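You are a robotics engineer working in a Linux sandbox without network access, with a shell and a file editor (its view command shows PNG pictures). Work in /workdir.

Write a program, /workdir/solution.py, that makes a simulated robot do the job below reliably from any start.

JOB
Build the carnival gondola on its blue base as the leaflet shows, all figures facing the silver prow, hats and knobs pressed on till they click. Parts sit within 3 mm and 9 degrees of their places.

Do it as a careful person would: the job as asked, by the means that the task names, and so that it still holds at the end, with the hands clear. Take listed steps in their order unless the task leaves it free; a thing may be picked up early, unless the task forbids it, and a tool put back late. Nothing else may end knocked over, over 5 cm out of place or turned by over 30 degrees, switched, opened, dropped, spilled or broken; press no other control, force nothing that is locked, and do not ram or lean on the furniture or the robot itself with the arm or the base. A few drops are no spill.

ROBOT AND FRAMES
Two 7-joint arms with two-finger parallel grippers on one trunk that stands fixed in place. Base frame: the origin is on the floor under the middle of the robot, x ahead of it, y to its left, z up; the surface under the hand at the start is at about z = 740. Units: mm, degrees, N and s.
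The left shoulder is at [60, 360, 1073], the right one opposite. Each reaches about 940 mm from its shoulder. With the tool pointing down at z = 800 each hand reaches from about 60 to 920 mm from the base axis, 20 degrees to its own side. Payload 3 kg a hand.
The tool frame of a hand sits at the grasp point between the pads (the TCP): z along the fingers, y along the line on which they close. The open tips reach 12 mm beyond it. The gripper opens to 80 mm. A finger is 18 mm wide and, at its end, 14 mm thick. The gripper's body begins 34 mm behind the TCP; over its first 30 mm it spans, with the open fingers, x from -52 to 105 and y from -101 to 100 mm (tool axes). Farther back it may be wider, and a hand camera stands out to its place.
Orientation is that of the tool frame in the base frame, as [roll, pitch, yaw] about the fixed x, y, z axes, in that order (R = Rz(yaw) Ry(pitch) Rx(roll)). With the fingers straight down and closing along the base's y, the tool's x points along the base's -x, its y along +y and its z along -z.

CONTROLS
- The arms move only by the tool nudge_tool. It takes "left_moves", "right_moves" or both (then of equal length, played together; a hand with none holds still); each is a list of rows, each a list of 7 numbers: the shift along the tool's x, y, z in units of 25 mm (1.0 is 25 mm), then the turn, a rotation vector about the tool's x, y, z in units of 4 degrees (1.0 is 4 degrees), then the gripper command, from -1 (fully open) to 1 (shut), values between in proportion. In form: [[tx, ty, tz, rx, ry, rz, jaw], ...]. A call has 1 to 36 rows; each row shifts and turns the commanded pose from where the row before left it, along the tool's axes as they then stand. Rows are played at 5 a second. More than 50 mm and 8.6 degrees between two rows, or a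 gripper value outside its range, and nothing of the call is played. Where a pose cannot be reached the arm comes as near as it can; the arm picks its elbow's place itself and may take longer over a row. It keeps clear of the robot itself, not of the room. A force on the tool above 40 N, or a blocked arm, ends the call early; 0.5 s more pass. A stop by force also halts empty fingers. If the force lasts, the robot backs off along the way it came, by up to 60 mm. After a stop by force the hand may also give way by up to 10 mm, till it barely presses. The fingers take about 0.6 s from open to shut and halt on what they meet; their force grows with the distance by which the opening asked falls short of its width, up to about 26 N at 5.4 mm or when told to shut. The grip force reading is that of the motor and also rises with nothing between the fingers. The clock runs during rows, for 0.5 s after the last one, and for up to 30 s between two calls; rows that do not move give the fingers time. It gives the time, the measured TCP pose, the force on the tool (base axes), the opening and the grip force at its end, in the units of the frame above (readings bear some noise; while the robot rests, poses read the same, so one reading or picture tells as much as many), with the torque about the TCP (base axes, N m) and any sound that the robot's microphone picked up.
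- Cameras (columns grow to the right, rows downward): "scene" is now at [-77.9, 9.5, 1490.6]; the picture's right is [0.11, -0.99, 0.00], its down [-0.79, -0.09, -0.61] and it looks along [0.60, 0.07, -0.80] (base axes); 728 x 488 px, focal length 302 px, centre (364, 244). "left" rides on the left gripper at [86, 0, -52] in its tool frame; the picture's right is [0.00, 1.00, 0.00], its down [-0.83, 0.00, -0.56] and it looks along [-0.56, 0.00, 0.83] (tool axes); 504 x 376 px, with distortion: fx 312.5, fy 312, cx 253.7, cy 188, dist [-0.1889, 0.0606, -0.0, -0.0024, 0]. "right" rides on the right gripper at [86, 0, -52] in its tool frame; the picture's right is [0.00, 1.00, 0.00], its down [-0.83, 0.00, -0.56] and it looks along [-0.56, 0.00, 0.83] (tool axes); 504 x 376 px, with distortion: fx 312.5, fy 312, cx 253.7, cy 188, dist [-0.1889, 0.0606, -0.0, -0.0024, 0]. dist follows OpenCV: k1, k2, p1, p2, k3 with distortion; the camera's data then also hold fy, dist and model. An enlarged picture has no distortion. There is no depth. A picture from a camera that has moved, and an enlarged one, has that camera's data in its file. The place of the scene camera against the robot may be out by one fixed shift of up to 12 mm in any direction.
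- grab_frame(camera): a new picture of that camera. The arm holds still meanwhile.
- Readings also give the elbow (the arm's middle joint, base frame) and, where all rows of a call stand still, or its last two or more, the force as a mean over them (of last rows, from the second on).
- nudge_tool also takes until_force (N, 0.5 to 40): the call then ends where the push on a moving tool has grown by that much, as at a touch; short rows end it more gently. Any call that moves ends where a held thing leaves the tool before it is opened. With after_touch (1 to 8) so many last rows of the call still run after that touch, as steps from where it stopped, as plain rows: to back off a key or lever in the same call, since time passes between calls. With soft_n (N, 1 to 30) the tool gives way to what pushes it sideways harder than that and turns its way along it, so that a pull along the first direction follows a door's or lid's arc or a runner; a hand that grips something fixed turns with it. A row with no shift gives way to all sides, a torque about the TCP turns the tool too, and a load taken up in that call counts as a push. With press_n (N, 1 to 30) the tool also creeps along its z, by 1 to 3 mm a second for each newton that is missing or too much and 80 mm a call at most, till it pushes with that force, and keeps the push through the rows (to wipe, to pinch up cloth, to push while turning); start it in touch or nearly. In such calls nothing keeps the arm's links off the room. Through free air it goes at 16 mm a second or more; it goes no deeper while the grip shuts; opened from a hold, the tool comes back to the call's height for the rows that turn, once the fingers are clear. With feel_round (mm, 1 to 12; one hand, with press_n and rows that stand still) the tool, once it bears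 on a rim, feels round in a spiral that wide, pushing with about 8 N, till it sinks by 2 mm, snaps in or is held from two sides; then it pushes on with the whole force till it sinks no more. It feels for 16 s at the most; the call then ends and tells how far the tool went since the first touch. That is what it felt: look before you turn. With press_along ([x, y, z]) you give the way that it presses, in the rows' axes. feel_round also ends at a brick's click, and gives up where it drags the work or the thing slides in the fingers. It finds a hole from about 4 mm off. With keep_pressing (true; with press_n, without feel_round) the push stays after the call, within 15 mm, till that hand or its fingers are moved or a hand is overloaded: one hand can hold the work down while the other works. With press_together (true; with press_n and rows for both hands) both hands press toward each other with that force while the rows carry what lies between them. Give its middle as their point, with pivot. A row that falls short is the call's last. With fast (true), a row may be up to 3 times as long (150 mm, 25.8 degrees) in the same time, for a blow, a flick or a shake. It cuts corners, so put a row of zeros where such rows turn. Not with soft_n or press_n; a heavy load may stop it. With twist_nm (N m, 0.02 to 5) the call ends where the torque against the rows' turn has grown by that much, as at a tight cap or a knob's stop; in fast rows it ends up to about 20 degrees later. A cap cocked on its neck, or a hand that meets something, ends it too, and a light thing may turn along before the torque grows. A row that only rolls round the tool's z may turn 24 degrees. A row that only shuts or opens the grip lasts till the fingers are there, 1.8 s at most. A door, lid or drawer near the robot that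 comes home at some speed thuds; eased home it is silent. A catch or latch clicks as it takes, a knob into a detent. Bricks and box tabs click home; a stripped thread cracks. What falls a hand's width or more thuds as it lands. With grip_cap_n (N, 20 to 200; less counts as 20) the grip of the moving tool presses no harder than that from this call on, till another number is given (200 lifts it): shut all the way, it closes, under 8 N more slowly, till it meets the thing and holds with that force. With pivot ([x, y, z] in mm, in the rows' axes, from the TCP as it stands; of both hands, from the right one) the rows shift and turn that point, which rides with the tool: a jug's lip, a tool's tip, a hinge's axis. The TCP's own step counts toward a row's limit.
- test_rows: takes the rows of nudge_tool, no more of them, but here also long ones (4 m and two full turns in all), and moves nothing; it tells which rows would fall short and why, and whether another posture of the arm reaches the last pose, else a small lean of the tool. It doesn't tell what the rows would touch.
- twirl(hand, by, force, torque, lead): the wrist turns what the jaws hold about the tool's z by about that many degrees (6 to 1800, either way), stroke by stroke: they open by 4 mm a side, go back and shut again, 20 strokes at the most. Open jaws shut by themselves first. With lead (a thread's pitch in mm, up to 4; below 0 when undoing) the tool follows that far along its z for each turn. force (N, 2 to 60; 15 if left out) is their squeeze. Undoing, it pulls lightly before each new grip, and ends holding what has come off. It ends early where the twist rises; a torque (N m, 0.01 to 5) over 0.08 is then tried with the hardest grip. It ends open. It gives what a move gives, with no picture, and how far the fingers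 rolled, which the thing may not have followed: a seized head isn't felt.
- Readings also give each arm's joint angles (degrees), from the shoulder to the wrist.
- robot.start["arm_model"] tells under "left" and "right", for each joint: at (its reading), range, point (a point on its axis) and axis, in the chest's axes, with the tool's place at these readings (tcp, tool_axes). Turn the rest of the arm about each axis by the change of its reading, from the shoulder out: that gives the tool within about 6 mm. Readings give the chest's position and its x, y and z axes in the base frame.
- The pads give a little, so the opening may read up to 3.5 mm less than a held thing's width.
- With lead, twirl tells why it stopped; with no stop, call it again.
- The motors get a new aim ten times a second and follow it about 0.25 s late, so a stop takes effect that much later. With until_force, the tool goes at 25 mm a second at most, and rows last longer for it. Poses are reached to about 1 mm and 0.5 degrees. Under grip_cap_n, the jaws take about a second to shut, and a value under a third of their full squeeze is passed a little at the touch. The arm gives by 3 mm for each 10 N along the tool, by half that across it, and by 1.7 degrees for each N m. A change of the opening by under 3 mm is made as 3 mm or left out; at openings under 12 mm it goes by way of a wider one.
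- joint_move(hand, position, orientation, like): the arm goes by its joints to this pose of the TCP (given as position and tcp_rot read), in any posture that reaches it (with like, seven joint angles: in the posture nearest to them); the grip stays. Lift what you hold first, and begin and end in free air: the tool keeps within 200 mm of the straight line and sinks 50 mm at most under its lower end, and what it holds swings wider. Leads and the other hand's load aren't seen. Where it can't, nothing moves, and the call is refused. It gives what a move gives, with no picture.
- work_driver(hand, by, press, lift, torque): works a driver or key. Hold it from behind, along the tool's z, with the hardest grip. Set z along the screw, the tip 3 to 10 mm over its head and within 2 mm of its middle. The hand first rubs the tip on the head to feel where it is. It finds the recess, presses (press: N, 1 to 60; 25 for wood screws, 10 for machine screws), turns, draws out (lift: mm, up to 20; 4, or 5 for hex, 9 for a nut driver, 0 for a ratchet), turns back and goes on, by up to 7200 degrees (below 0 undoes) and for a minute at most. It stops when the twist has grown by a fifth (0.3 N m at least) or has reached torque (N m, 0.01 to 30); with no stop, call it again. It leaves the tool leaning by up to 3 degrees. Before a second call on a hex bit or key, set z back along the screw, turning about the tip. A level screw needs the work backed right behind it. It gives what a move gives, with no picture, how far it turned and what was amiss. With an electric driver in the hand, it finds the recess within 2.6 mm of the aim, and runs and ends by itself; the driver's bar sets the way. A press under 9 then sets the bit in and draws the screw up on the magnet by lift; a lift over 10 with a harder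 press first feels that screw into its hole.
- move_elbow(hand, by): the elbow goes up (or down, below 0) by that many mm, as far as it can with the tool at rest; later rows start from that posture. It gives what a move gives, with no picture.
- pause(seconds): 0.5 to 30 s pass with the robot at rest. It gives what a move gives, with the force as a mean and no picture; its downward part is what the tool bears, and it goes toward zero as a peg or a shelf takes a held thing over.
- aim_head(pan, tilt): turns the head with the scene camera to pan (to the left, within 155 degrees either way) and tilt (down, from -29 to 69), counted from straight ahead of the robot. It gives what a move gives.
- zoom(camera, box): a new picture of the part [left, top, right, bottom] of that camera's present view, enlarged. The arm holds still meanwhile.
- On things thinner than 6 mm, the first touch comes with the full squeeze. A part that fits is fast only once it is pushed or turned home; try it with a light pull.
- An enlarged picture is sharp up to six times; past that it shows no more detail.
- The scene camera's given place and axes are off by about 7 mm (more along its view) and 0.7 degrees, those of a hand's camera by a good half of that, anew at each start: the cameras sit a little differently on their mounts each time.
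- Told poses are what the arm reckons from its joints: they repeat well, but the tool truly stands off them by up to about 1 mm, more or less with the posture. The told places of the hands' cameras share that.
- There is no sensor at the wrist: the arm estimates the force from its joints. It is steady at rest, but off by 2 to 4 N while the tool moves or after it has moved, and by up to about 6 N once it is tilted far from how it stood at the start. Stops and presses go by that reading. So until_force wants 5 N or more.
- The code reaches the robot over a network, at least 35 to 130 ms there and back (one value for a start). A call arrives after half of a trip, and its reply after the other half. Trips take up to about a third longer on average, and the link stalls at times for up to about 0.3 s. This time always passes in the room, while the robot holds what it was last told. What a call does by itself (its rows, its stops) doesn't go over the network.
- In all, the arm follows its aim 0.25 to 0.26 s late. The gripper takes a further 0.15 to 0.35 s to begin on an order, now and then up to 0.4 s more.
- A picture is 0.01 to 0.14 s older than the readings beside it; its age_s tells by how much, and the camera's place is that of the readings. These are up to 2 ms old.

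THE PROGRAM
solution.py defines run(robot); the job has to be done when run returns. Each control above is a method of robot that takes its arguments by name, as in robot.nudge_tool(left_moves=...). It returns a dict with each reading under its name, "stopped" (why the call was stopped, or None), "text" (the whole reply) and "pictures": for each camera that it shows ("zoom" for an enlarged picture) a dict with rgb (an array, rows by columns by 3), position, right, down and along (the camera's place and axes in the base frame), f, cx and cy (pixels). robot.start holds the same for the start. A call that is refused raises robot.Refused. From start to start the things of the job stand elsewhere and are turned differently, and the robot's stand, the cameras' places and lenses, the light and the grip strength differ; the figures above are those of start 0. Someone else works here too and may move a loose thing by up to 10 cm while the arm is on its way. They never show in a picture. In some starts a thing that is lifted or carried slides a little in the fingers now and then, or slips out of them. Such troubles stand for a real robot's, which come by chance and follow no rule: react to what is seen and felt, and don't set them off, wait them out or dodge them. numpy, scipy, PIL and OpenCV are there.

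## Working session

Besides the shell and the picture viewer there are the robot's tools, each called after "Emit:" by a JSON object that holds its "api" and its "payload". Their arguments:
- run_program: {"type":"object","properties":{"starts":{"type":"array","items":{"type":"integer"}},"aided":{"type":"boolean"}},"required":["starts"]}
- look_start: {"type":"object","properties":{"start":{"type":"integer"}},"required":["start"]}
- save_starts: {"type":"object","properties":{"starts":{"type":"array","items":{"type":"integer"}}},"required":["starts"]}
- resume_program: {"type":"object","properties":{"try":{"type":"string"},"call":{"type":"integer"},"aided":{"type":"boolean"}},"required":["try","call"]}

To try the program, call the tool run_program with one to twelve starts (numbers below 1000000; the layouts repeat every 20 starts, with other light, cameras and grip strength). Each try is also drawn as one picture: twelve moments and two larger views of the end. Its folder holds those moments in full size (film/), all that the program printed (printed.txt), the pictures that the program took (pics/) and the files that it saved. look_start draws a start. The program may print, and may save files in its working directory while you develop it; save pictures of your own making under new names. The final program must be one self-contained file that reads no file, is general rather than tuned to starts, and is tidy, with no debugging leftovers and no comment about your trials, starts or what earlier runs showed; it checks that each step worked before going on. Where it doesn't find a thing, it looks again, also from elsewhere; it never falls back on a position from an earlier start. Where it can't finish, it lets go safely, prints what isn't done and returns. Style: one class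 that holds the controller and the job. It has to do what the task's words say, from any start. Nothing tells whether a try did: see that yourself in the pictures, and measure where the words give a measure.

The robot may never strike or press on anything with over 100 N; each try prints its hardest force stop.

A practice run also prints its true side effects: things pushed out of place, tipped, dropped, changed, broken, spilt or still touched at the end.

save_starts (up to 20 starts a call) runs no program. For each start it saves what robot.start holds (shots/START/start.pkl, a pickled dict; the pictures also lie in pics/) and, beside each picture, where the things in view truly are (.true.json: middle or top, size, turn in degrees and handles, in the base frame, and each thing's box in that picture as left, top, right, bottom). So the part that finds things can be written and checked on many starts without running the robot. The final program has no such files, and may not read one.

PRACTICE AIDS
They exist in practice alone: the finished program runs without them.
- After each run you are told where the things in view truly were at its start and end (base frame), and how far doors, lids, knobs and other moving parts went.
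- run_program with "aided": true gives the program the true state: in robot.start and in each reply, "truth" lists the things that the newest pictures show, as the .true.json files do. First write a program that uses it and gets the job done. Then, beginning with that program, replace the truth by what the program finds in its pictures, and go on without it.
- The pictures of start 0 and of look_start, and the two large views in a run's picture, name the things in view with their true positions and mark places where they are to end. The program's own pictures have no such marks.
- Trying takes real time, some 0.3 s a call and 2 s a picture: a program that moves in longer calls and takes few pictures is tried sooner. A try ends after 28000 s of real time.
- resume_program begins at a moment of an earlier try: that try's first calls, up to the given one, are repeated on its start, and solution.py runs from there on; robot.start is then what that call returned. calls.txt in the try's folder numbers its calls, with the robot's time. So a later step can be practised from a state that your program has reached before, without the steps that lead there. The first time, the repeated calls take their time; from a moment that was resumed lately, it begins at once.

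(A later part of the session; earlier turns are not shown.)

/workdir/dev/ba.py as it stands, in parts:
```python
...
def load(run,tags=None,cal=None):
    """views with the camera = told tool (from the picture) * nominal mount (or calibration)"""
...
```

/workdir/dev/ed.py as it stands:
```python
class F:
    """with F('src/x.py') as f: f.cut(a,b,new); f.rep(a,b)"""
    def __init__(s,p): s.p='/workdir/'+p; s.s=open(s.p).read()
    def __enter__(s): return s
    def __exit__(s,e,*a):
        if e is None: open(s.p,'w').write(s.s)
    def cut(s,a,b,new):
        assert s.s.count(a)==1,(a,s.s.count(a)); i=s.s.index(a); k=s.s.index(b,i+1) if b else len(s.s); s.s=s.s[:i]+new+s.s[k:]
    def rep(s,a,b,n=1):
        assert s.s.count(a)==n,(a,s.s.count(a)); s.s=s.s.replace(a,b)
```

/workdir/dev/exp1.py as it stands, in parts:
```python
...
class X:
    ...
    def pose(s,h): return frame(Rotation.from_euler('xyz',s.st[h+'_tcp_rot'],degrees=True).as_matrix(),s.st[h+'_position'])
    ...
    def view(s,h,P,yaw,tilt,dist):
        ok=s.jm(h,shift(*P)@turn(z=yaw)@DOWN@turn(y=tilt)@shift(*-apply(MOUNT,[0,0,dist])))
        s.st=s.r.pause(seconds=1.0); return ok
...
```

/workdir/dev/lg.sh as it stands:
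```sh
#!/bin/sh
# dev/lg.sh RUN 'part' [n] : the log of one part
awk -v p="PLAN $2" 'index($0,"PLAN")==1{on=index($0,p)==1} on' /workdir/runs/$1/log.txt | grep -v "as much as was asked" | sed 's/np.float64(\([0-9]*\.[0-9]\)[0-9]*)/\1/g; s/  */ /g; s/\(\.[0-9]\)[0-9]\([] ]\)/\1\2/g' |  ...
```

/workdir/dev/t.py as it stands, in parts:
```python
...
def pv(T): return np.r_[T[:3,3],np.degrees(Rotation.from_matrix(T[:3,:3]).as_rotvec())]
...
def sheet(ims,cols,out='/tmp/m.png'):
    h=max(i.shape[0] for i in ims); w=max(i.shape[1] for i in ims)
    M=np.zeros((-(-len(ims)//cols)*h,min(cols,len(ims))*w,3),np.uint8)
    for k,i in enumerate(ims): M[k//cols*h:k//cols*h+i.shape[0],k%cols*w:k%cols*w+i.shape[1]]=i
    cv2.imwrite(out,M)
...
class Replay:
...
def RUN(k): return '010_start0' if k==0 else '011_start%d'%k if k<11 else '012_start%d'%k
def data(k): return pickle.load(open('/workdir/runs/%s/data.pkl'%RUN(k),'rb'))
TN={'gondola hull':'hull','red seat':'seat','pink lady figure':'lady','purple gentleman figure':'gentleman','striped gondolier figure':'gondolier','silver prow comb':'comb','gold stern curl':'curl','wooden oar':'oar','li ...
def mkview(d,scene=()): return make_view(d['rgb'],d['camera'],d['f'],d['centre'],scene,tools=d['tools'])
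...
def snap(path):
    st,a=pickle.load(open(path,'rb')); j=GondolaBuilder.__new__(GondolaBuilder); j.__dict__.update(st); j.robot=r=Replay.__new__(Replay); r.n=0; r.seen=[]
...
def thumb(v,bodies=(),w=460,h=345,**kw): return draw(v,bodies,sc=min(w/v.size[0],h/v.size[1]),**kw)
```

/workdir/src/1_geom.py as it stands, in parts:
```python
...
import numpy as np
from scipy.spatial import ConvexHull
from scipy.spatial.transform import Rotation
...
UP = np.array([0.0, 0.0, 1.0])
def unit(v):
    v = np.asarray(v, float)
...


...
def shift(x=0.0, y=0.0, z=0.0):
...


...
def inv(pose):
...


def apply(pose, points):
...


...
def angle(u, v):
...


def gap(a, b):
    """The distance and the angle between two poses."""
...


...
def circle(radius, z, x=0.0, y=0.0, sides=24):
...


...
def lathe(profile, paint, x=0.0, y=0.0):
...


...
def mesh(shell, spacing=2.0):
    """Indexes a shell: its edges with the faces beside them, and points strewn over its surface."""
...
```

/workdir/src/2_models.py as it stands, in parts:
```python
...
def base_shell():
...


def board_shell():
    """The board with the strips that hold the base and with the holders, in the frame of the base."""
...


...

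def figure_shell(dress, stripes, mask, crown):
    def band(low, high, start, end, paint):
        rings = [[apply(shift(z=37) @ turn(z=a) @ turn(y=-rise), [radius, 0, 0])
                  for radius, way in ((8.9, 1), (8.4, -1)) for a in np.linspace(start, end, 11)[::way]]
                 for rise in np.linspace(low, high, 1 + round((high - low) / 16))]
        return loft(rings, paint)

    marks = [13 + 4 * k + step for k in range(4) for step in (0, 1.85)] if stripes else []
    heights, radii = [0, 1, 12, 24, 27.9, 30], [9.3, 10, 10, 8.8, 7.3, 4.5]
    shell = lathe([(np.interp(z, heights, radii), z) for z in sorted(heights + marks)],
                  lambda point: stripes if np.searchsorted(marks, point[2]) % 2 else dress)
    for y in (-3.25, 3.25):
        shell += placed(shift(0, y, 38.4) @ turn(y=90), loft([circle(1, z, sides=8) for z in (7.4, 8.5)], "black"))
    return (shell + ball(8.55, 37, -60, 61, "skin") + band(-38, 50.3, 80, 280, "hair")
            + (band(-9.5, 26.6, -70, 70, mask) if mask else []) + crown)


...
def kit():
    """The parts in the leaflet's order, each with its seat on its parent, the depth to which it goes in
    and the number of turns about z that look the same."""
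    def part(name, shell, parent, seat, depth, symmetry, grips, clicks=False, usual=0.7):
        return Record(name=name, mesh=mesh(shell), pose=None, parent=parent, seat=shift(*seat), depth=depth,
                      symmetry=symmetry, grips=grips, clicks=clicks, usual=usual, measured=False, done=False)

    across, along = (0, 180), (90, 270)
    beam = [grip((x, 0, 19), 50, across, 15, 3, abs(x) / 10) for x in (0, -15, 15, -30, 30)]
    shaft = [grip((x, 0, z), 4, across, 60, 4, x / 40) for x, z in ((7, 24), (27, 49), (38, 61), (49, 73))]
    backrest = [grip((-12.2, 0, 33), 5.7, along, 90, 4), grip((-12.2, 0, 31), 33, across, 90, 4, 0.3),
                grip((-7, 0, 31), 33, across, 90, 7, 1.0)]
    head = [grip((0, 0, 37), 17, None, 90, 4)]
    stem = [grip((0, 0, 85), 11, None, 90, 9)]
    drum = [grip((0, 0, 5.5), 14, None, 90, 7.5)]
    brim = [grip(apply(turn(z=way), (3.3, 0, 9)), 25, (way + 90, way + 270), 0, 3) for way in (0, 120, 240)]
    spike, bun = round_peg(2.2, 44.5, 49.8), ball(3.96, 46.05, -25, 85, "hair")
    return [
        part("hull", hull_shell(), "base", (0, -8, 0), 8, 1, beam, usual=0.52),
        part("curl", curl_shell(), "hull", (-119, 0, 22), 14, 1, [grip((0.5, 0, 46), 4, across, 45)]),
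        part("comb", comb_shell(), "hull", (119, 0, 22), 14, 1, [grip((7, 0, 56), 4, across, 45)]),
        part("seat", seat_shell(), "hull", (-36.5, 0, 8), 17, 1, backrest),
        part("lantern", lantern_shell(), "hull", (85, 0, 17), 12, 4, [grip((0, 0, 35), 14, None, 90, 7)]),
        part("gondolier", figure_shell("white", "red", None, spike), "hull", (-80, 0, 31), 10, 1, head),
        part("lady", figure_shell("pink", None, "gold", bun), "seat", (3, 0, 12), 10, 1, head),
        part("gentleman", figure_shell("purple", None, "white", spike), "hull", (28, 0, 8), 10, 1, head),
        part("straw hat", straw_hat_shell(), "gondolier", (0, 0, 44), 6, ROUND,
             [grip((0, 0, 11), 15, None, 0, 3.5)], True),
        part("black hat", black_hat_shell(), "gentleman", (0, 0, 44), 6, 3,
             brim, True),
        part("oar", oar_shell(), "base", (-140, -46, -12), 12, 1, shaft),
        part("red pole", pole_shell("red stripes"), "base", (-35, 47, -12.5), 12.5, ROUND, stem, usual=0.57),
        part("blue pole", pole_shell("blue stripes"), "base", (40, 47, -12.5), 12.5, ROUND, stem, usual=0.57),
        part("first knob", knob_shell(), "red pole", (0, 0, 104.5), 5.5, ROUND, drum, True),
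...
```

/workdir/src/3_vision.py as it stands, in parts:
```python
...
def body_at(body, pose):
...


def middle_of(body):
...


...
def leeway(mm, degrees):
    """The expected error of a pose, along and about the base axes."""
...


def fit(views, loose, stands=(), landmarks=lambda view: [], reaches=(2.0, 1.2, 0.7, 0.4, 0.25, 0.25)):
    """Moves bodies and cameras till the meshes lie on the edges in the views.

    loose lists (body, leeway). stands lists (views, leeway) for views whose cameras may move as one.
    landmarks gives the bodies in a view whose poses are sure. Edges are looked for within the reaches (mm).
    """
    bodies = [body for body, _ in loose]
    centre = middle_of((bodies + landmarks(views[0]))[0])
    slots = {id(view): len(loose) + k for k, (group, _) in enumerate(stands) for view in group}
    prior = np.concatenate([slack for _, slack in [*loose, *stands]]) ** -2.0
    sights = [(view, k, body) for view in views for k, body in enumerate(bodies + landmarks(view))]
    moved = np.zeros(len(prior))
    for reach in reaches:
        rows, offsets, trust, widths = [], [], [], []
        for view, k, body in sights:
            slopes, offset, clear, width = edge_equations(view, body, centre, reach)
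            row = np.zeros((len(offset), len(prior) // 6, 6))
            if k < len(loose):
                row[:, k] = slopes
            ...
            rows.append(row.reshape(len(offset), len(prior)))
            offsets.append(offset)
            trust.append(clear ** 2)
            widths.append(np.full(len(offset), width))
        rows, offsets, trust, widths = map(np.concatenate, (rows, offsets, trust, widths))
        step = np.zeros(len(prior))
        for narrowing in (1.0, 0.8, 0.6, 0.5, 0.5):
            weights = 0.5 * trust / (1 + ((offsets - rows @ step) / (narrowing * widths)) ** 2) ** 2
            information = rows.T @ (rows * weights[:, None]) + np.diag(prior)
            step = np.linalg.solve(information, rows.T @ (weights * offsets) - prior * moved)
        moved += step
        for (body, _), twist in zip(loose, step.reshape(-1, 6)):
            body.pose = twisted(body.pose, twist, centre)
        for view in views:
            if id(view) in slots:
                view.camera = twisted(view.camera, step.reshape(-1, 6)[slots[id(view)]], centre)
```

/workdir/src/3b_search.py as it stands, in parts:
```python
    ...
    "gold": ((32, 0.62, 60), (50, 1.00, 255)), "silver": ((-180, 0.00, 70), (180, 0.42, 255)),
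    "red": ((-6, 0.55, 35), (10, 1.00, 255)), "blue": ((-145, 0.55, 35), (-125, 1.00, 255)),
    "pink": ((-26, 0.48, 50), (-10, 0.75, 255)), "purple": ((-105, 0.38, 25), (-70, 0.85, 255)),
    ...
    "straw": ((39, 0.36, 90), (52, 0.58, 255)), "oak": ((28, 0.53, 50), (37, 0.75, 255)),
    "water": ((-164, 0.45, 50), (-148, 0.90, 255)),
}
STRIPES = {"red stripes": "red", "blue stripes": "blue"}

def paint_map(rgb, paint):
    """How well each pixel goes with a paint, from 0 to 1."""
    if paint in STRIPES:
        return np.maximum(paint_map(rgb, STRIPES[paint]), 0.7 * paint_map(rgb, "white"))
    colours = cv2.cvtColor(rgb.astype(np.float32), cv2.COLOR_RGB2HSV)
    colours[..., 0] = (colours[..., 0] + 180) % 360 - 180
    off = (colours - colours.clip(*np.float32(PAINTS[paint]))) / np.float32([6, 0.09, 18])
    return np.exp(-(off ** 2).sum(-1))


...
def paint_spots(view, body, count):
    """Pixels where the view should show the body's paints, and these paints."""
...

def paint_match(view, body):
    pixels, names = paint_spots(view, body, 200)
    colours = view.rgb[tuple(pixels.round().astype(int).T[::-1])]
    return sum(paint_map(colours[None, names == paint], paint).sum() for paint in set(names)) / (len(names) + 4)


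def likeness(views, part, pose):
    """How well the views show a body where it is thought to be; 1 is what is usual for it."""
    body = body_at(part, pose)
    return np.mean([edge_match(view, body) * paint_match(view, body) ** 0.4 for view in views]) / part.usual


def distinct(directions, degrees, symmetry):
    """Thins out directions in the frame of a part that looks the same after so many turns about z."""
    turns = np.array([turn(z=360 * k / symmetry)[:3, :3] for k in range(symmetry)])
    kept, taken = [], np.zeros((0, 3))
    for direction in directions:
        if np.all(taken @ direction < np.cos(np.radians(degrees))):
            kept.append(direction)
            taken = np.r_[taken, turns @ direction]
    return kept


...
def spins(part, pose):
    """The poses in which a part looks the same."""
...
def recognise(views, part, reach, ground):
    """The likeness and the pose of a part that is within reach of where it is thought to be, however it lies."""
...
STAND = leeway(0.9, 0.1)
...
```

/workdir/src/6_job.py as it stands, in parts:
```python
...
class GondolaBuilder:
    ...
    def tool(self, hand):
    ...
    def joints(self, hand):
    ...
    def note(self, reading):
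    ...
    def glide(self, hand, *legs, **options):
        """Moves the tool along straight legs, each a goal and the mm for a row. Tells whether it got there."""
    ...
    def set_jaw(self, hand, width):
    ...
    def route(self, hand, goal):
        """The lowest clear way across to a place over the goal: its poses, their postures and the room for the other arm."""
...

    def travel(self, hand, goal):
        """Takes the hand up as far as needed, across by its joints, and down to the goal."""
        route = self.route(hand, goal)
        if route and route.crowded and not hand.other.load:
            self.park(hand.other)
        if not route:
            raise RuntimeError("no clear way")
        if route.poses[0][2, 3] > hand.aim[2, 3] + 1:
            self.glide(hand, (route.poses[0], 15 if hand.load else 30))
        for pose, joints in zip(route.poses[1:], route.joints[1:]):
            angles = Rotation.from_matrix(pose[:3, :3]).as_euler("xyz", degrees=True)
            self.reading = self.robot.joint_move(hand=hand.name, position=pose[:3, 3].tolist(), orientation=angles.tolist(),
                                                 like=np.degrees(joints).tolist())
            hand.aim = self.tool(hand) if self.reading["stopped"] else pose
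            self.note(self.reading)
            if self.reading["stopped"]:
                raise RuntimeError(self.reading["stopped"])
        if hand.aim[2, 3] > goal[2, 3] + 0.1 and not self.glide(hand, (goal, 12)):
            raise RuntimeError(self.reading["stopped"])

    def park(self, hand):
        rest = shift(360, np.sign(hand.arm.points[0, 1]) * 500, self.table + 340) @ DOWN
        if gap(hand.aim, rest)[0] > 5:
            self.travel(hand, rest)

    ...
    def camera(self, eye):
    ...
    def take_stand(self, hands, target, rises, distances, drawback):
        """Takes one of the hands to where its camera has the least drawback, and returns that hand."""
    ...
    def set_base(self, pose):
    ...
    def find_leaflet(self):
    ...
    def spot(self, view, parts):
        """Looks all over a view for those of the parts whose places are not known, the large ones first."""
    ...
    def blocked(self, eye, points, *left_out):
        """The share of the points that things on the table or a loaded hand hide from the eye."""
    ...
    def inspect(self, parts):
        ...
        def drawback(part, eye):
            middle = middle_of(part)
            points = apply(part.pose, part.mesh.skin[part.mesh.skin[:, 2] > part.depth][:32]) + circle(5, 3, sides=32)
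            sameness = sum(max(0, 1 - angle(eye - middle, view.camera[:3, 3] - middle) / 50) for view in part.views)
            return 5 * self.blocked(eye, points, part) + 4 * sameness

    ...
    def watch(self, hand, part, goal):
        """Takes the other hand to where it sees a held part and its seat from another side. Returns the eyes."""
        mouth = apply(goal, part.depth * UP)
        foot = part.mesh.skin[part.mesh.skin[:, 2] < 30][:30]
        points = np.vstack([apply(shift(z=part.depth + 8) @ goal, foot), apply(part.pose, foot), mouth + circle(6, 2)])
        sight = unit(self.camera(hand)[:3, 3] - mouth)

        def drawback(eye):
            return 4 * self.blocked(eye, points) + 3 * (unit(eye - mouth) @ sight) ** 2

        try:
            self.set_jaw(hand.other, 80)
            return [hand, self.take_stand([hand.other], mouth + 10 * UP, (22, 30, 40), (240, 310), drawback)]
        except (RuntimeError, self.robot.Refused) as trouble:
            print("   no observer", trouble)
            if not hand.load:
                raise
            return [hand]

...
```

View /tmp/m.png

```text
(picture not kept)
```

```bash
cd /workdir
cat dev/ev_rec.py; cat dev/ev_sur.py; dev/lg.sh 015_start23 'black hat' 26; grep -n "spot\|inspect" runs/015_start29/log.txt | grep "gondolier\|gentleman\|lady" | cut -c1-130 | head
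```

```text
exec(open('/workdir/dev/t.py').read())
from multiprocessing import Pool
cv2.setNumThreads(1)
P={p.name:p for p in kit()}
board=Record(name='board',mesh=mesh(board_shell(),20)); base=Record(name='base',mesh=mesh(base_shell(),20))
only=sys.argv[1:]
def one(k):
    D=data(k); board.pose=base.pose=D['base']; out=[]; rng=np.random.default_rng(k)
    for i,(t,vs,_) in enumerate(D['close']):
        b=P[TN[t['name']]]
        if only and b.name not in only: continue
        b.pose=shift(*t['centre']+rng.uniform(-8,8,3))@turn(*rng.uniform(-90,90,3))@shift(*-b.mesh.middle)
        vs=[mkview(v,[board,base]) for v in vs]; t0=time.time()
        s,b.pose=recognise(vs,b,14,relief([board,base],0,base.pose[2,3]-26.8))
        e=np.linalg.norm(middle_of(b)-t['centre']); tilt=angle(b.pose[:3,2],UP); yaw=np.degrees(np.arctan2(b.pose[1,0],b.pose[0,0]))
        per=360/b.symmetry; dy=(yaw-t['yaw']+per/2)%per-per/2 if t['tilt']<5 and b.symmetry<24 else 0
        out.append((k,i,b.name,s,e,tilt-t['tilt'],dy,time.time()-t0,b.pose,t['tilt']))
    return out
R=sum(Pool(2).map(one,range(20),1),[]); pickle.dump(R,open('/tmp/rec_res.pkl','wb'))
for n in P:
    r=np.array([x[3:8] for x in R if x[2]==n])
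    if len(r): print('%-11s'%n,len(r),'score',np.percentile(r[:,0],[0,10,50]),'err',np.percentile(r[:,1],[50,100]),'tilt',np.percentile(abs(r[:,2]),[50,100]),'yaw',np.percentile(abs(r[:,3]),[50,100]),'t %.1f'%r[:,4].mean())
for x in R:
    if x[3]<.45 or x[4]>3 or abs(x[5])>4 or abs(x[6])>4: print(x[:3],np.array(x[3:7]),x[9])
exec(open('/workdir/dev/t.py').read())
from multiprocessing import Pool
cv2.setNumThreads(1)
def one(k):
    D=data(k); j=GondolaBuilder(Replay(RUN(k))); j.set_base(D['base']); j.table=D['base'][2,3]-26.8
    sc=[j.base,j.board,j.leaflet,*j.parts]
    j.picture=lambda *a:mkview(D['leaf'],sc); j.find_leaflet(); o='%2d leaf %.2f'%(k,edge_match(j.picture(),j.leaflet))
    cv2.imwrite('/tmp/leaf%d.png'%k,draw(j.picture(),[j.leaflet],flip=False,sc=.55))
    v=mkview(D['survey'],sc); t0=time.time(); j.spot(v,j.parts); o+=' t%2.0f '%(time.time()-t0)
    for p in j.parts:
        T=[t for t in D['truth'] if TN.get(t['name'])==p.name.replace('second','first')]
        e=min([np.linalg.norm(middle_of(p)-t['centre']) for t in T],default=0) if p.pose is not None else 999
        o+=' %s %2.0f'%(p.name[:3],p.score*100)+('(!%.0f)'%e if e>6 else '')
    cv2.imwrite('/tmp/sur%d.png'%k,draw(v,[p for p in j.parts if p.pose is not None],flip=False))
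    return o
print('\n'.join(Pool(2).map(one,list(map(int,sys.argv[1:])) or range(20),1)))
PLAN black hat direct left 0.1 45 45 tilts [0, 0] call 451
 pregrasp 1.0 [-0.8 1.8 1.6] (2.5, 0.1)
 grip 23.6 [ 0.3 0.3 -0.6 0.0 0.0 -0.0]
 size_up 0.9 [0.6 0.7 0.6 0.6] moved [ 0.4 -1.6 -1.3 -0.0 -0.0 -0.2] rel [ 0.0 -2.4 25.4 0.1 -0.2 0.1]
 # 475 nudge_tool ['stopped in row 5 (left hand): the held thing left the tool; the commanded pose is now the measured one']
TROUBLE the black hat slipped out of the fingers
 spot black hat [0.6 0.3 0.3 0.5 0.5 0.3 0. 0. 0. 0. ]
 inspect black hat 2 0.4 [ 587.4 -383.7 756.6 7.7 153.3 -87.7]
 inspect black hat 3 0.3 [ 588.3 -405.2 768.1 -44.0 131.1 81.7 ]
 spot black hat [0.0 0. 0. 0. 0.5]
 inspect black hat 2 0.3 [ 587.5 -389.5 760.7 40.3 152.7 -60.3]
 inspect black hat 3 0.1 [ 588.2 -403.9 762.5 12.6 -107.1 132.9]
 spot black hat [0.2 0. 0. 0. 0. 0.1 0. 0.1 0.0 0. ]
 spot black hat [0.4 0. 0.4 0.0 0.4 0.6 0. 0.7]
 inspect black hat 2 0.3 [536.1 34.2 803.2 -97.5 -97.5 45.0]
 inspect black hat 3 0.5 [ 529.5 34.6 791.6 144.8 -106.5 -0.4]
 spot black hat [0.5 0.6 0.7]
 inspect black hat 2 0.3 [259.0 -7.7 747.7 -54.4 -23.6 123.6]
 inspect black hat 3 0.2 [258.9 -34.5 750.5 -49.4 -28.2 112.1]
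 spot black hat [0. 0. 0.0 0. 0. 0.7]
 inspect black hat 2 1.0 [ 530.0 41.0 789.8 144.7 -106.3 0.5]
TROUBLE there is no way to grip the black hat
 inspect black hat 2 1.0 [529.7 40.1 789.2 19.6 178.8 0.3]
TROUBLE there is no way to grip the black hat
 inspect black hat 2 1.0 [529.7 40.2 789.2 19.6 178.8 0.1]
TROUBLE there is no way to grip the black hat
12:   spot lady [0.71]
13:   spot gondolier [0.37 0.38 0.2  0.11 0.34 0.23 0.23 0.12 0.17]
14:   spot gentleman [0.42 0.13 0.13 0.14 0.24 0.26 0.14]
28:   inspect lady 2 0.98 [680.82 245.68 750.4   81.16  66.97  81.02]
29:   inspect gondolier 2 0.38 [442.17 272.49 750.37  -0.21  -0.07   1.99]
30:   inspect gondolier 3 0.4 [442.19 272.62 750.36  -0.15  -0.08   2.08]
31:   inspect gentleman 2 0.67 [ 417.32  212.75  750.37    0.2    -0.08 -117.8 ]
32:   inspect gentleman 3 0.61 [ 417.22  212.59  750.36    0.16   -0.09 -117.61]
38:   spot gondolier [0.34 0.04 0.08 0.06 0.05]
39:   spot gondolier [0.29 0.19 0.21 0.09 0.21 0.16 0.13 0.13 0.16 0.39]
```

```bash
cd /workdir && export OMP_NUM_THREADS=1 OPENBLAS_NUM_THREADS=1 && timeout 560 python dev/ev_rec.py 2>&1 | tail -22; cp /tmp/rec_res.pkl /tmp/rec_old.pkl
```

```text
(3, 11, 'black hat') [1.06 4.35 0.23 0.05] 0
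(3, 12, 'first knob') [ 0.12 10.38  3.19  0.  ] 90
(4, 11, 'black hat') [1.01 6.82 0.25 0.05] 0
(5, 11, 'black hat') [1.05 6.36 0.27 0.03] 0
(6, 11, 'black hat') [ 1.03  6.52  0.24 -0.04] 0
(7, 11, 'black hat') [ 0.89  4.02  0.31 -0.06] 0
(8, 11, 'black hat') [1.04 4.96 0.43 0.12] 0
(8, 13, 'first knob') [  0.28   5.74 -52.6    0.  ] 90
(9, 11, 'black hat') [ 1.11  7.52  0.2  -0.04] 0
(10, 7, 'oar') [ 0.45 10.29  7.05 -7.37] 3
(10, 11, 'black hat') [ 1.12  7.44  0.27 -0.15] 0
(11, 7, 'oar') [ 0.63  7.05 -0.54  0.48] 3
(11, 11, 'black hat') [ 1.09  6.59  0.2  -0.01] 0
(12, 11, 'black hat') [ 1.14  7.64  0.11 -0.57] 0
(13, 11, 'black hat') [ 1.05  5.05  0.08 -0.1 ] 0
(14, 11, 'black hat') [1.12 7.68 0.28 0.05] 0
(15, 11, 'black hat') [ 1.15  7.35  0.1  -0.07] 0
(16, 8, 'lantern') [ 0.61  1.55  0.42 -4.28] 0
(16, 11, 'black hat') [1.14 7.38 0.24 0.06] 0
(18, 11, 'black hat') [1.   6.85 0.28 0.01] 0
(19, 9, 'red pole') [0.92 3.84 0.23 0.  ] 0
(19, 11, 'black hat') [ 1.06  4.69  0.35 -0.16] 0
```

```bash
cd /workdir && export OMP_NUM_THREADS=1 OPENBLAS_NUM_THREADS=1 && python - <<'E'
exec(open('/workdir/dev/ed.py').read())
with F('src/3_vision.py') as f:
    f.rep("""    prior = np.concatenate([slack for _, slack in [*loose, *stands]]) ** -2.0
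""","""    depths = [np.zeros(6)] * len(loose) + [np.r_[10 * unit(centre - group[0].camera[:3, 3]), 0, 0, 0] for group, _ in stands]
    prior = block_diag(*(np.linalg.inv(np.diag(slack ** 2) + np.outer(depth, depth))
                         for (_, slack), depth in zip([*loose, *stands], depths)))
""")
    f.rep("+ np.diag(prior)","+ prior"); f.rep("- prior * moved","- prior @ moved")
    f.rep("for views whose cameras may move as one.\n    landmarks","for views whose cameras may move as one,\n    and farther along their line of sight. landmarks")
    f.rep("whose poses are sure. Edges are","whose poses are sure.\n    Edges are")
with F('src/1_geom.py') as f: f.rep("from scipy.spatial import","from scipy.linalg import block_diag\nfrom scipy.spatial import")
E
cat > /tmp/a.py <<'E'
exec(open('/workdir/dev/t.py').read())
from multiprocessing import Pool
cv2.setNumThreads(1)
P={p.name:p for p in kit()}; R=pickle.load(open('/tmp/rec_old.pkl','rb'))
board=Record(name='board',mesh=mesh(board_shell(),20)); base=Record(name='base',mesh=mesh(base_shell(),20))
def one(k):
    D=data(k); board.pose=base.pose=D['base']; out=[]
    for x in R:
        if x[0]==k and x[3]>.6:
            t,vs,_=D['close'][x[1]]; vs=[mkview(v,[board,base]) for v in vs]; b=body_at(P[x[2]],x[8])
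            d0=[np.linalg.norm(v.camera[:3,3]-t['centre']) for v in vs]
            for _ in range(2): fit(vs,[(b,leeway(4,12))],[([v],STAND) for v in vs],reaches=np.geomspace(4,.25,10))
            d=[np.linalg.norm(v.camera[:3,3]-middle_of(b)) for v in vs]
            out.append((x[2],np.mean(np.array(d0)/d),*(middle_of(b)-t['centre']),likeness(vs,P[x[2]],b.pose)))
    return out
O=sum(Pool(2).map(one,[k for k in range(20) if k not in (2,13)],1),[])
for n in P:
    r=np.array([o[1:] for o in O if o[0]==n])
    if len(r): print('%-11s'%n,len(r),'scale %%',np.percentile(100*r[:,0]-100,[20,50,80]),'err',np.median(r[:,1:4],0),'like',np.percentile(r[:,4],[0,50]))
E
python /tmp/a.py
```

```text
hull        17 scale %% [-1.57 -1.13 -0.68] err [ 0.22  0.23 -0.9 ] like [0.85 1.  ]
curl        17 scale %% [0.4  0.55 0.74] err [0.57 0.04 0.38] like [1.09 1.13]
comb        18 scale %% [-0.1   0.04  0.22] err [ 0.73 -0.15 -0.21] like [0.92 0.96]
seat        18 scale %% [-0.47 -0.31 -0.16] err [0.17 0.18 0.24] like [0.89 0.99]
lantern     18 scale %% [-0.2  -0.03  0.11] err [0.58 0.1  0.32] like [0.6  0.99]
gondolier   18 scale %% [0.26 0.31 0.52] err [ 0.13  0.1  -0.3 ] like [0.82 1.07]
lady        18 scale %% [-0.37 -0.2  -0.03] err [ 0.05 -0.06 -0.25] like [0.99 1.03]
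gentleman   18 scale %% [-0.29 -0.2  -0.07] err [ 0.14  0.15 -0.33] like [0.89 0.94]
straw hat   18 scale %% [0.27 0.33 0.43] err [0.23 0.2  0.06] like [0.95 1.06]
black hat   17 scale %% [0.95 1.88 2.3 ] err [-2.25  4.87 -0.31] like [0.89 1.07]
oar         17 scale %% [0.23 0.38 0.51] err [ 0.37 -0.06  0.11] like [0.64 1.  ]
red pole    17 scale %% [1.03 1.32 1.37] err [ 0.44 -0.1  -0.05] like [0.82 1.04]
first knob  32 scale %% [0.05 0.23 0.32] err [ 0.48 -0.11 -0.12] like [0.76 1.11]
```

```bash
cd /workdir && export OMP_NUM_THREADS=1 OPENBLAS_NUM_THREADS=1 && python - <<'E'
exec(open('/workdir/dev/ed.py').read())
with F('src/3b_search.py') as f:
    f.cut("def paint_match(view, body):","def likeness",'''def paint_match(view, body):
    """How well the view shows each of the body's paints where it should be."""
    pixels, names = paint_spots(view, body, 200)
    colours = view.rgb[tuple(pixels.round().astype(int).T[::-1])]
    matches = [(0.01 + paint_map(colours[None, names == paint], paint).mean()) ** np.mean(names == paint) for paint in set(names)]
    return np.prod(matches) * len(names) / (len(names) + 4)


''')
    f.cut("    if paint in STRIPES:\n","    colours = cv2","""    if paint in STRIPES:
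        return np.maximum(paint_map(rgb, STRIPES[paint]), 0.7 * paint_map(rgb, "white"))
""")
    f.rep('''"water": ((-164, 0.45, 50), (-148, 0.90, 255)),''','''"water": ((-164, 0.45, 50), (-148, 0.90, 255)), "reddish": ((-6, 0.25, 35), (10, 1.00, 255)),''')
    f.rep('''"blue": ((-145, 0.55, 35)''','''"bluish": ((-145, 0.30, 35)''')
    f.rep('''{"red stripes": "red", "blue stripes": "blue"}''','''{"red stripes": "reddish", "blue stripes": "bluish"}''')
with F('src/2_models.py') as f:
    f.rep("def figure_shell(dress, stripes, mask, crown):","def figure_shell(dress, mask, crown):")
    f.cut("    marks = [13 + 4","    for y in (-3.25","""    shell = lathe([(9.3, 0), (10, 1), (10, 12), (8.8, 24), (7.3, 27.9), (4.5, 30)], dress)
""")
    f.rep('figure_shell("white", "red", None, spike)','figure_shell(jersey, None, spike)')
    f.rep('figure_shell("pink", None,','figure_shell("pink",'); f.rep('figure_shell("purple", None,','figure_shell("purple",')
    f.rep("    across, along = (0, 180)","""    def jersey(point):
        return "red stripes" if point[2] > 13 else "white"

    across, along = (0, 180)""")
    f.rep("(10, 12), (8.8, 24)","(9.93, 13), (8.8, 24)")
with F('dev/ev_rec.py') as f:
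    f.rep("e=np.linalg.norm(middle_of(b)-t['centre']);","e=min(np.linalg.norm(apply(q,b.mesh.middle)-t['centre']) for q in spins(b,b.pose));")
E
timeout 500 python dev/ev_rec.py 2>&1 | tail -24
cat > /tmp/a.py <<'E'
exec(open('/workdir/dev/t.py').read())
P={p.name:p for p in kit()}
for f in sorted(glob.glob('/tmp/snap/015_start29/*recognise_g*'))[:4]:
    j,(views,part,reach,ground)=snap(f); o=[]
    for n in ('gondolier','gentleman','lady'):
        b=P[n]; b.pose=part.pose; o.append(round(recognise(views,b,reach,ground)[0],2))
    print(f[-28:],o)
E
python /tmp/a.py
```

```text
hull        20 score [0.69 0.83 0.97] err [1.09 2.38] tilt [1.22 1.79] yaw [0.09 0.94] t 2.3
curl        19 score [1.09 1.1  1.13] err [1.03 1.84] tilt [0.49 0.6 ] yaw [0.12 0.25] t 0.8
comb        20 score [0.69 0.92 0.95] err [1.26 3.  ] tilt [0.05 0.25] yaw [0.09 0.2 ] t 4.0
seat        20 score [0.86 0.91 0.99] err [1.15 1.53] tilt [0.32 0.59] yaw [0.28 0.8 ] t 1.5
lantern     20 score [0.61 0.95 0.99] err [0.87 1.7 ] tilt [0.17 0.44] yaw [0.21 4.26] t 0.6
gondolier   20 score [0.87 0.9  0.96] err [0.71 1.61] tilt [0.11 0.26] yaw [0.19 0.58] t 1.5
lady        20 score [1.   1.01 1.05] err [0.69 2.01] tilt [0.16 0.31] yaw [0.19 0.53] t 1.5
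gentleman   20 score [0.88 0.89 0.95] err [0.81 1.72] tilt [0.13 0.32] yaw [0.25 0.52] t 1.9
straw hat   20 score [0.95 1.02 1.06] err [0.71 1.5 ] tilt [0.12 0.35] yaw [0. 0.] t 0.3
black hat   19 score [0.9  1.01 1.08] err [0.71 2.12] tilt [0.18 0.37] yaw [0.06 0.56] t 0.6
oar         20 score [0.31 0.64 1.01] err [ 1.02 17.12] tilt [ 0.28 59.53] yaw [  0.28 179.79] t 2.7
red pole    19 score [0.83 0.89 1.04] err [0.82 2.31] tilt [0.16 0.38] yaw [0. 0.] t 0.3
first knob  40 score [0.11 0.72 1.11] err [ 0.91 10.6 ] tilt [ 0.18 52.68] yaw [0. 0.] t 0.5
(2, 7, 'oar') [   0.58   17.12   42.29 -179.79] 3
(3, 12, 'first knob') [ 0.11 10.6   4.53  0.  ] 90
(8, 13, 'first knob') [  0.3    5.68 -52.68   0.  ] 90
(10, 7, 'oar') [ 0.31 16.05 59.53  7.49] 3
(11, 7, 'oar') [ 0.65  7.72 -0.37  0.31] 3
(16, 8, 'lantern') [ 0.61  1.55  0.43 -4.26] 0
0098_recognise_gondolier.pkl [np.float64(0.33), np.float64(0.88), np.float64(0.4)]
0103_recognise_gentleman.pkl [np.float64(1.01), np.float64(0.4), np.float64(0.36)]
0103_recognise_gondolier.pkl [np.float64(0.37), np.float64(0.94), np.float64(0.35)]
0107_recognise_gentleman.pkl [np.float64(0.99), np.float64(0.34), np.float64(0.41)]
```

```bash
cd /workdir && export OMP_NUM_THREADS=1 OPENBLAS_NUM_THREADS=1 && cat > dev/ev_sur.py <<'E'
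exec(open('/workdir/dev/t.py').read())
from multiprocessing import Pool
import io,contextlib
cv2.setNumThreads(1)
def one(k):
    D=data(k); j=GondolaBuilder(Replay(RUN(k))); j.set_base(D['base']); j.table=D['base'][2,3]-26.8
    sc=[j.base,j.board,j.leaflet,*j.parts]
    j.picture=lambda *a:mkview(D['leaf'],sc); j.find_leaflet()
    v=mkview(D['survey'],sc); v.eye=j.head; t0=time.time()
    with contextlib.redirect_stdout(io.StringIO()) as s: j.spot(v,j.parts)
    S={l.split('[')[0][8:].strip():max(map(float,l.split('[')[1][:-1].split()),default=0) for l in s.getvalue().strip('\n').split('\n')}
    o=[]
    for p in j.parts:
        T=[t for t in D['truth'] if TN.get(t['name'])==p.name.replace('second','first')]
        o.append((S[p.name],min([np.linalg.norm(middle_of(p)-t['centre']) for t in T],default=0) if p.pose is not None else 999))
    return o
R=np.array(Pool(2).map(one,range(20),1))
for i,p in enumerate(kit()): print('%-11s'%p.name,np.percentile(R[:,i,0],[0,20,50]),{k:round(e) for k,e in enumerate(R[:,i,1]) if e>12})
E
time python dev/ev_sur.py; cat > /tmp/a.py <<'E'
exec(open('/workdir/dev/t.py').read())
f=sorted(glob.glob('/tmp/snap/015_start23/*recognise_black*'))[-1]
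j,(views,part,reach,ground)=snap(f); s,part.pose=recognise(views,part,reach,ground); print(s,pv(part.pose),pv(j.parts[0].pose))
sheet([thumb(v,[part]) for v in views],3)
E
python /tmp/a.py
```

```text
hull        [0.44 0.51 1.08] {9: 13, 10: 14, 18: 22}
curl        [0.89 0.95 0.98] {}
comb        [0.56 0.79 0.82] {12: 464}
seat        [0.54 0.74 0.82] {0: 14, 5: 14, 15: 304}
lantern     [0.41 0.75 0.8 ] {9: 16, 14: 291, 18: 16}
gondolier   [0.66 0.71 0.75] {10: 16}
lady        [0.71 0.85 0.89] {1: 14}
gentleman   [0.69 0.78 0.81] {}
straw hat   [0.36 0.71 0.76] {0: 999}
black hat   [0.72 0.8  0.84] {}
oar         [0.91 0.95 1.  ] {}
red pole    [0.84 0.91 0.92] {}
blue pole   [0.98 1.04 1.07] {}
first knob  [0.52 0.64 0.72] {}
second knob [0.28 0.5  0.6 ] {1: 999, 7: 999, 8: 999, 14: 999}
1.0134357390247448 [ 530.01   39.52  785.35  -19.79 -178.77   -0.21] [525.38  30.31 766.37  -0.04  -0.07 -90.06]
real	4m23.758s
user	7m22.601s
sys	0m33.101s
```

View /tmp/m.png

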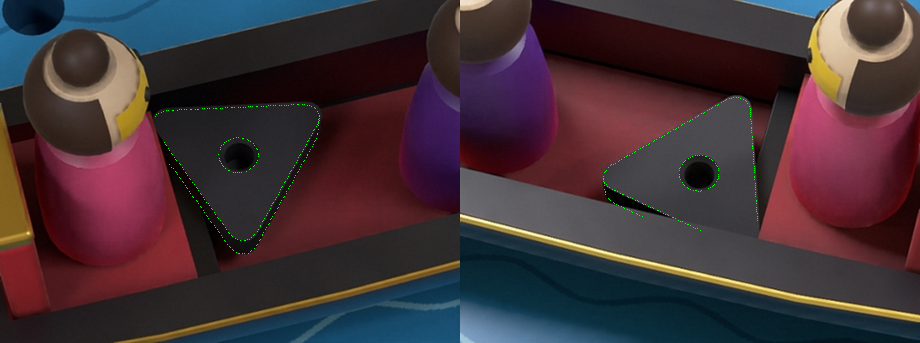

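```bash
cd /workdir && export OMP_NUM_THREADS=1 OPENBLAS_NUM_THREADS=1 && python - <<'E'
exec(open('/workdir/dev/ed.py').read())
with F('src/3b_search.py') as f:
    f.rep("def distinct(directions",'''def broadside(body, eye):
    """How much of its surface a body turns to an eye: a half for a ball, near to nothing for a plate edge on."""
    return np.abs(body.mesh.normals[body.mesh.skin_faces] @ unit(apply(inv(body.pose), eye) - body.mesh.middle)).mean()


def distinct(directions''')
with F('src/6_job.py') as f:
    f.cut("        for pose, joints in zip(route.poses[1:]","        if hand.aim[2, 3] > goal",'''        for pose, joints in zip(route.poses[1:], route.joints[1:]):
            self.swing(hand, pose, joints)
''')
    f.rep("    def travel(self, hand, goal):",'''    def swing(self, hand, pose, joints):
        """Moves the arm to a pose by its joints, or in a straight line if the robot finds no way for that."""
        angles = Rotation.from_matrix(pose[:3, :3]).as_euler("xyz", degrees=True)
        try:
            self.reading = self.robot.joint_move(hand=hand.name, position=pose[:3, 3].tolist(), orientation=angles.tolist(),
                                                 like=np.degrees(joints).tolist())
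        except self.robot.Refused:
            self.glide(hand, (pose, 20))
        else:
            hand.aim = self.tool(hand) if self.reading["stopped"] else pose
            self.note(self.reading)
        if self.reading["stopped"] or gap(self.tool(hand), pose)[0] > 12:
            raise RuntimeError(self.reading["stopped"] or "the arm fell short")

    def travel(self, hand, goal):''')
    f.rep("shift(360, np.sign(hand.arm.points[0, 1]) * 500,","shift(240, np.sign(hand.arm.points[0, 1]) * 660,")
    f.rep("return 5 * self.blocked(eye, points, part) + 4 * sameness","return 5 * self.blocked(eye, points, part) + 4 * sameness + 8 * max(0, 0.4 - broadside(part, eye))")
    f.cut("        sight = unit(self.camera(hand)[:3, 3] - mouth)","        except (RuntimeError",'''
        def drawback(eye):
            aside = (1 - (unit((eye - mouth)[:2]) @ hand.aim[:2, 1]) ** 2) ** 2
            return (5 * self.blocked(eye, points) + 3 * aside + 8 * max(0, 0.4 - broadside(part, eye))
                    + np.linalg.norm(eye - mouth) / 250)

        try:
            self.set_jaw(hand.other, 80)
            return [hand, self.take_stand([hand.other], mouth + 10 * UP, (16, 23, 31, 40), (240, 310, 380, 450), drawback)]
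''')
E
cat > /tmp/a.py <<'E'
exec(open('/workdir/dev/t.py').read())
from multiprocessing import Pool
def one(f):
    j,(hand,part,goal)=snap(f); j.set_jaw=lambda *a:None; got=[]; j.travel=lambda h,p:got.append(p)
    t0=time.time(); j.watch(hand,part,goal)
    if not got: return part.name,'NONE '+f[19:26]
    mouth=apply(goal,part.depth*UP); eye=(got[0]@hand.other.mount)[:3,3]; d=eye-mouth
    foot = part.mesh.skin[part.mesh.skin[:, 2] < 30][:30]
    points = np.vstack([apply(shift(z=part.depth + 8) @ goal, foot), apply(part.pose, foot), mouth + circle(6, 2)])
    return part.name,'%s%d/%d/%d/%.1f'%(hand.name[0],np.degrees(np.arccos(abs(unit(d[:2])@hand.aim[:2,1]))),90-angle(d,UP),np.linalg.norm(d),j.blocked(eye,points))
R=Pool(2).map(one,sorted(glob.glob('/tmp/snap/*/*watch*.pkl')))
for p in kit(): print('%-11s'%p.name,' '.join(r[1] for r in R if r[0]==p.name))
E
time python /tmp/a.py
```

```text
hull        r30/24/314/0.2 r29/24/313/0.1 l30/17/312/0.2 l44/17/312/0.2 r44/40/316/0.2 l44/24/314/0.2
curl        l15/24/384/0.0 l14/24/383/0.0 l30/18/242/0.0 l30/24/313/0.0 l14/31/455/0.0 l30/40/386/0.0
comb        r30/24/314/0.0 r29/24/313/0.0 r29/24/313/0.0 r30/24/384/0.0 r29/40/386/0.0 r30/40/386/0.0
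seat        l30/24/314/0.0 l30/32/315/0.0 r44/17/312/0.0 l29/40/386/0.1 l30/32/385/0.0 r45/16/452/0.0
lantern     r29/17/312/0.1 r29/24/313/0.2 r45/24/313/0.0 r44/32/385/0.1 r44/24/313/0.1 r45/16/382/0.1
gondolier   l15/17/312/0.1 l14/17/312/0.1 l30/17/312/0.1 r30/32/315/0.1 l30/17/312/0.1
lady        r30/24/314/0.2 l29/24/313/0.0 r30/40/386/0.3 l45/24/313/0.0 l30/24/314/0.0 l44/24/314/0.0
gentleman   l15/24/314/0.0 r14/17/312/0.1 r29/17/312/0.0 r15/17/312/0.1 l15/24/314/0.1 r15/23/313/0.1
straw hat   l39/24/314/0.2 r30/17/312/0.3 r28/24/313/0.3 l43/24/314/0.2 r45/23/383/0.2
black hat   l45/32/315/0.1 l45/32/315/0.1 l59/32/315/0.0 l30/24/313/0.2 l44/32/315/0.1 l45/24/314/0.2
oar         r30/24/314/0.0 r30/41/386/0.0 r30/41/386/0.0 r29/31/385/0.0 r29/17/312/0.0 r29/32/315/0.0 r29/40/386/0.0 r30/40/386/0.0
red pole    r44/24/313/0.0 r45/40/386/0.0 r30/32/385/0.0 r44/40/386/0.0
blue pole   r15/40/456/0.0 r30/40/456/0.0 r30/40/456/0.0 r29/40/456/0.0
first knob  l35/24/244/0.1 r33/17/242/0.2 l29/17/312/0.4 r46/16/382/0.7
second knob r40/17/242/0.2 r33/17/242/0.2 r38/32/245/0.2
real	0m16.994s
user	0m22.684s
sys	0m4.098s
```

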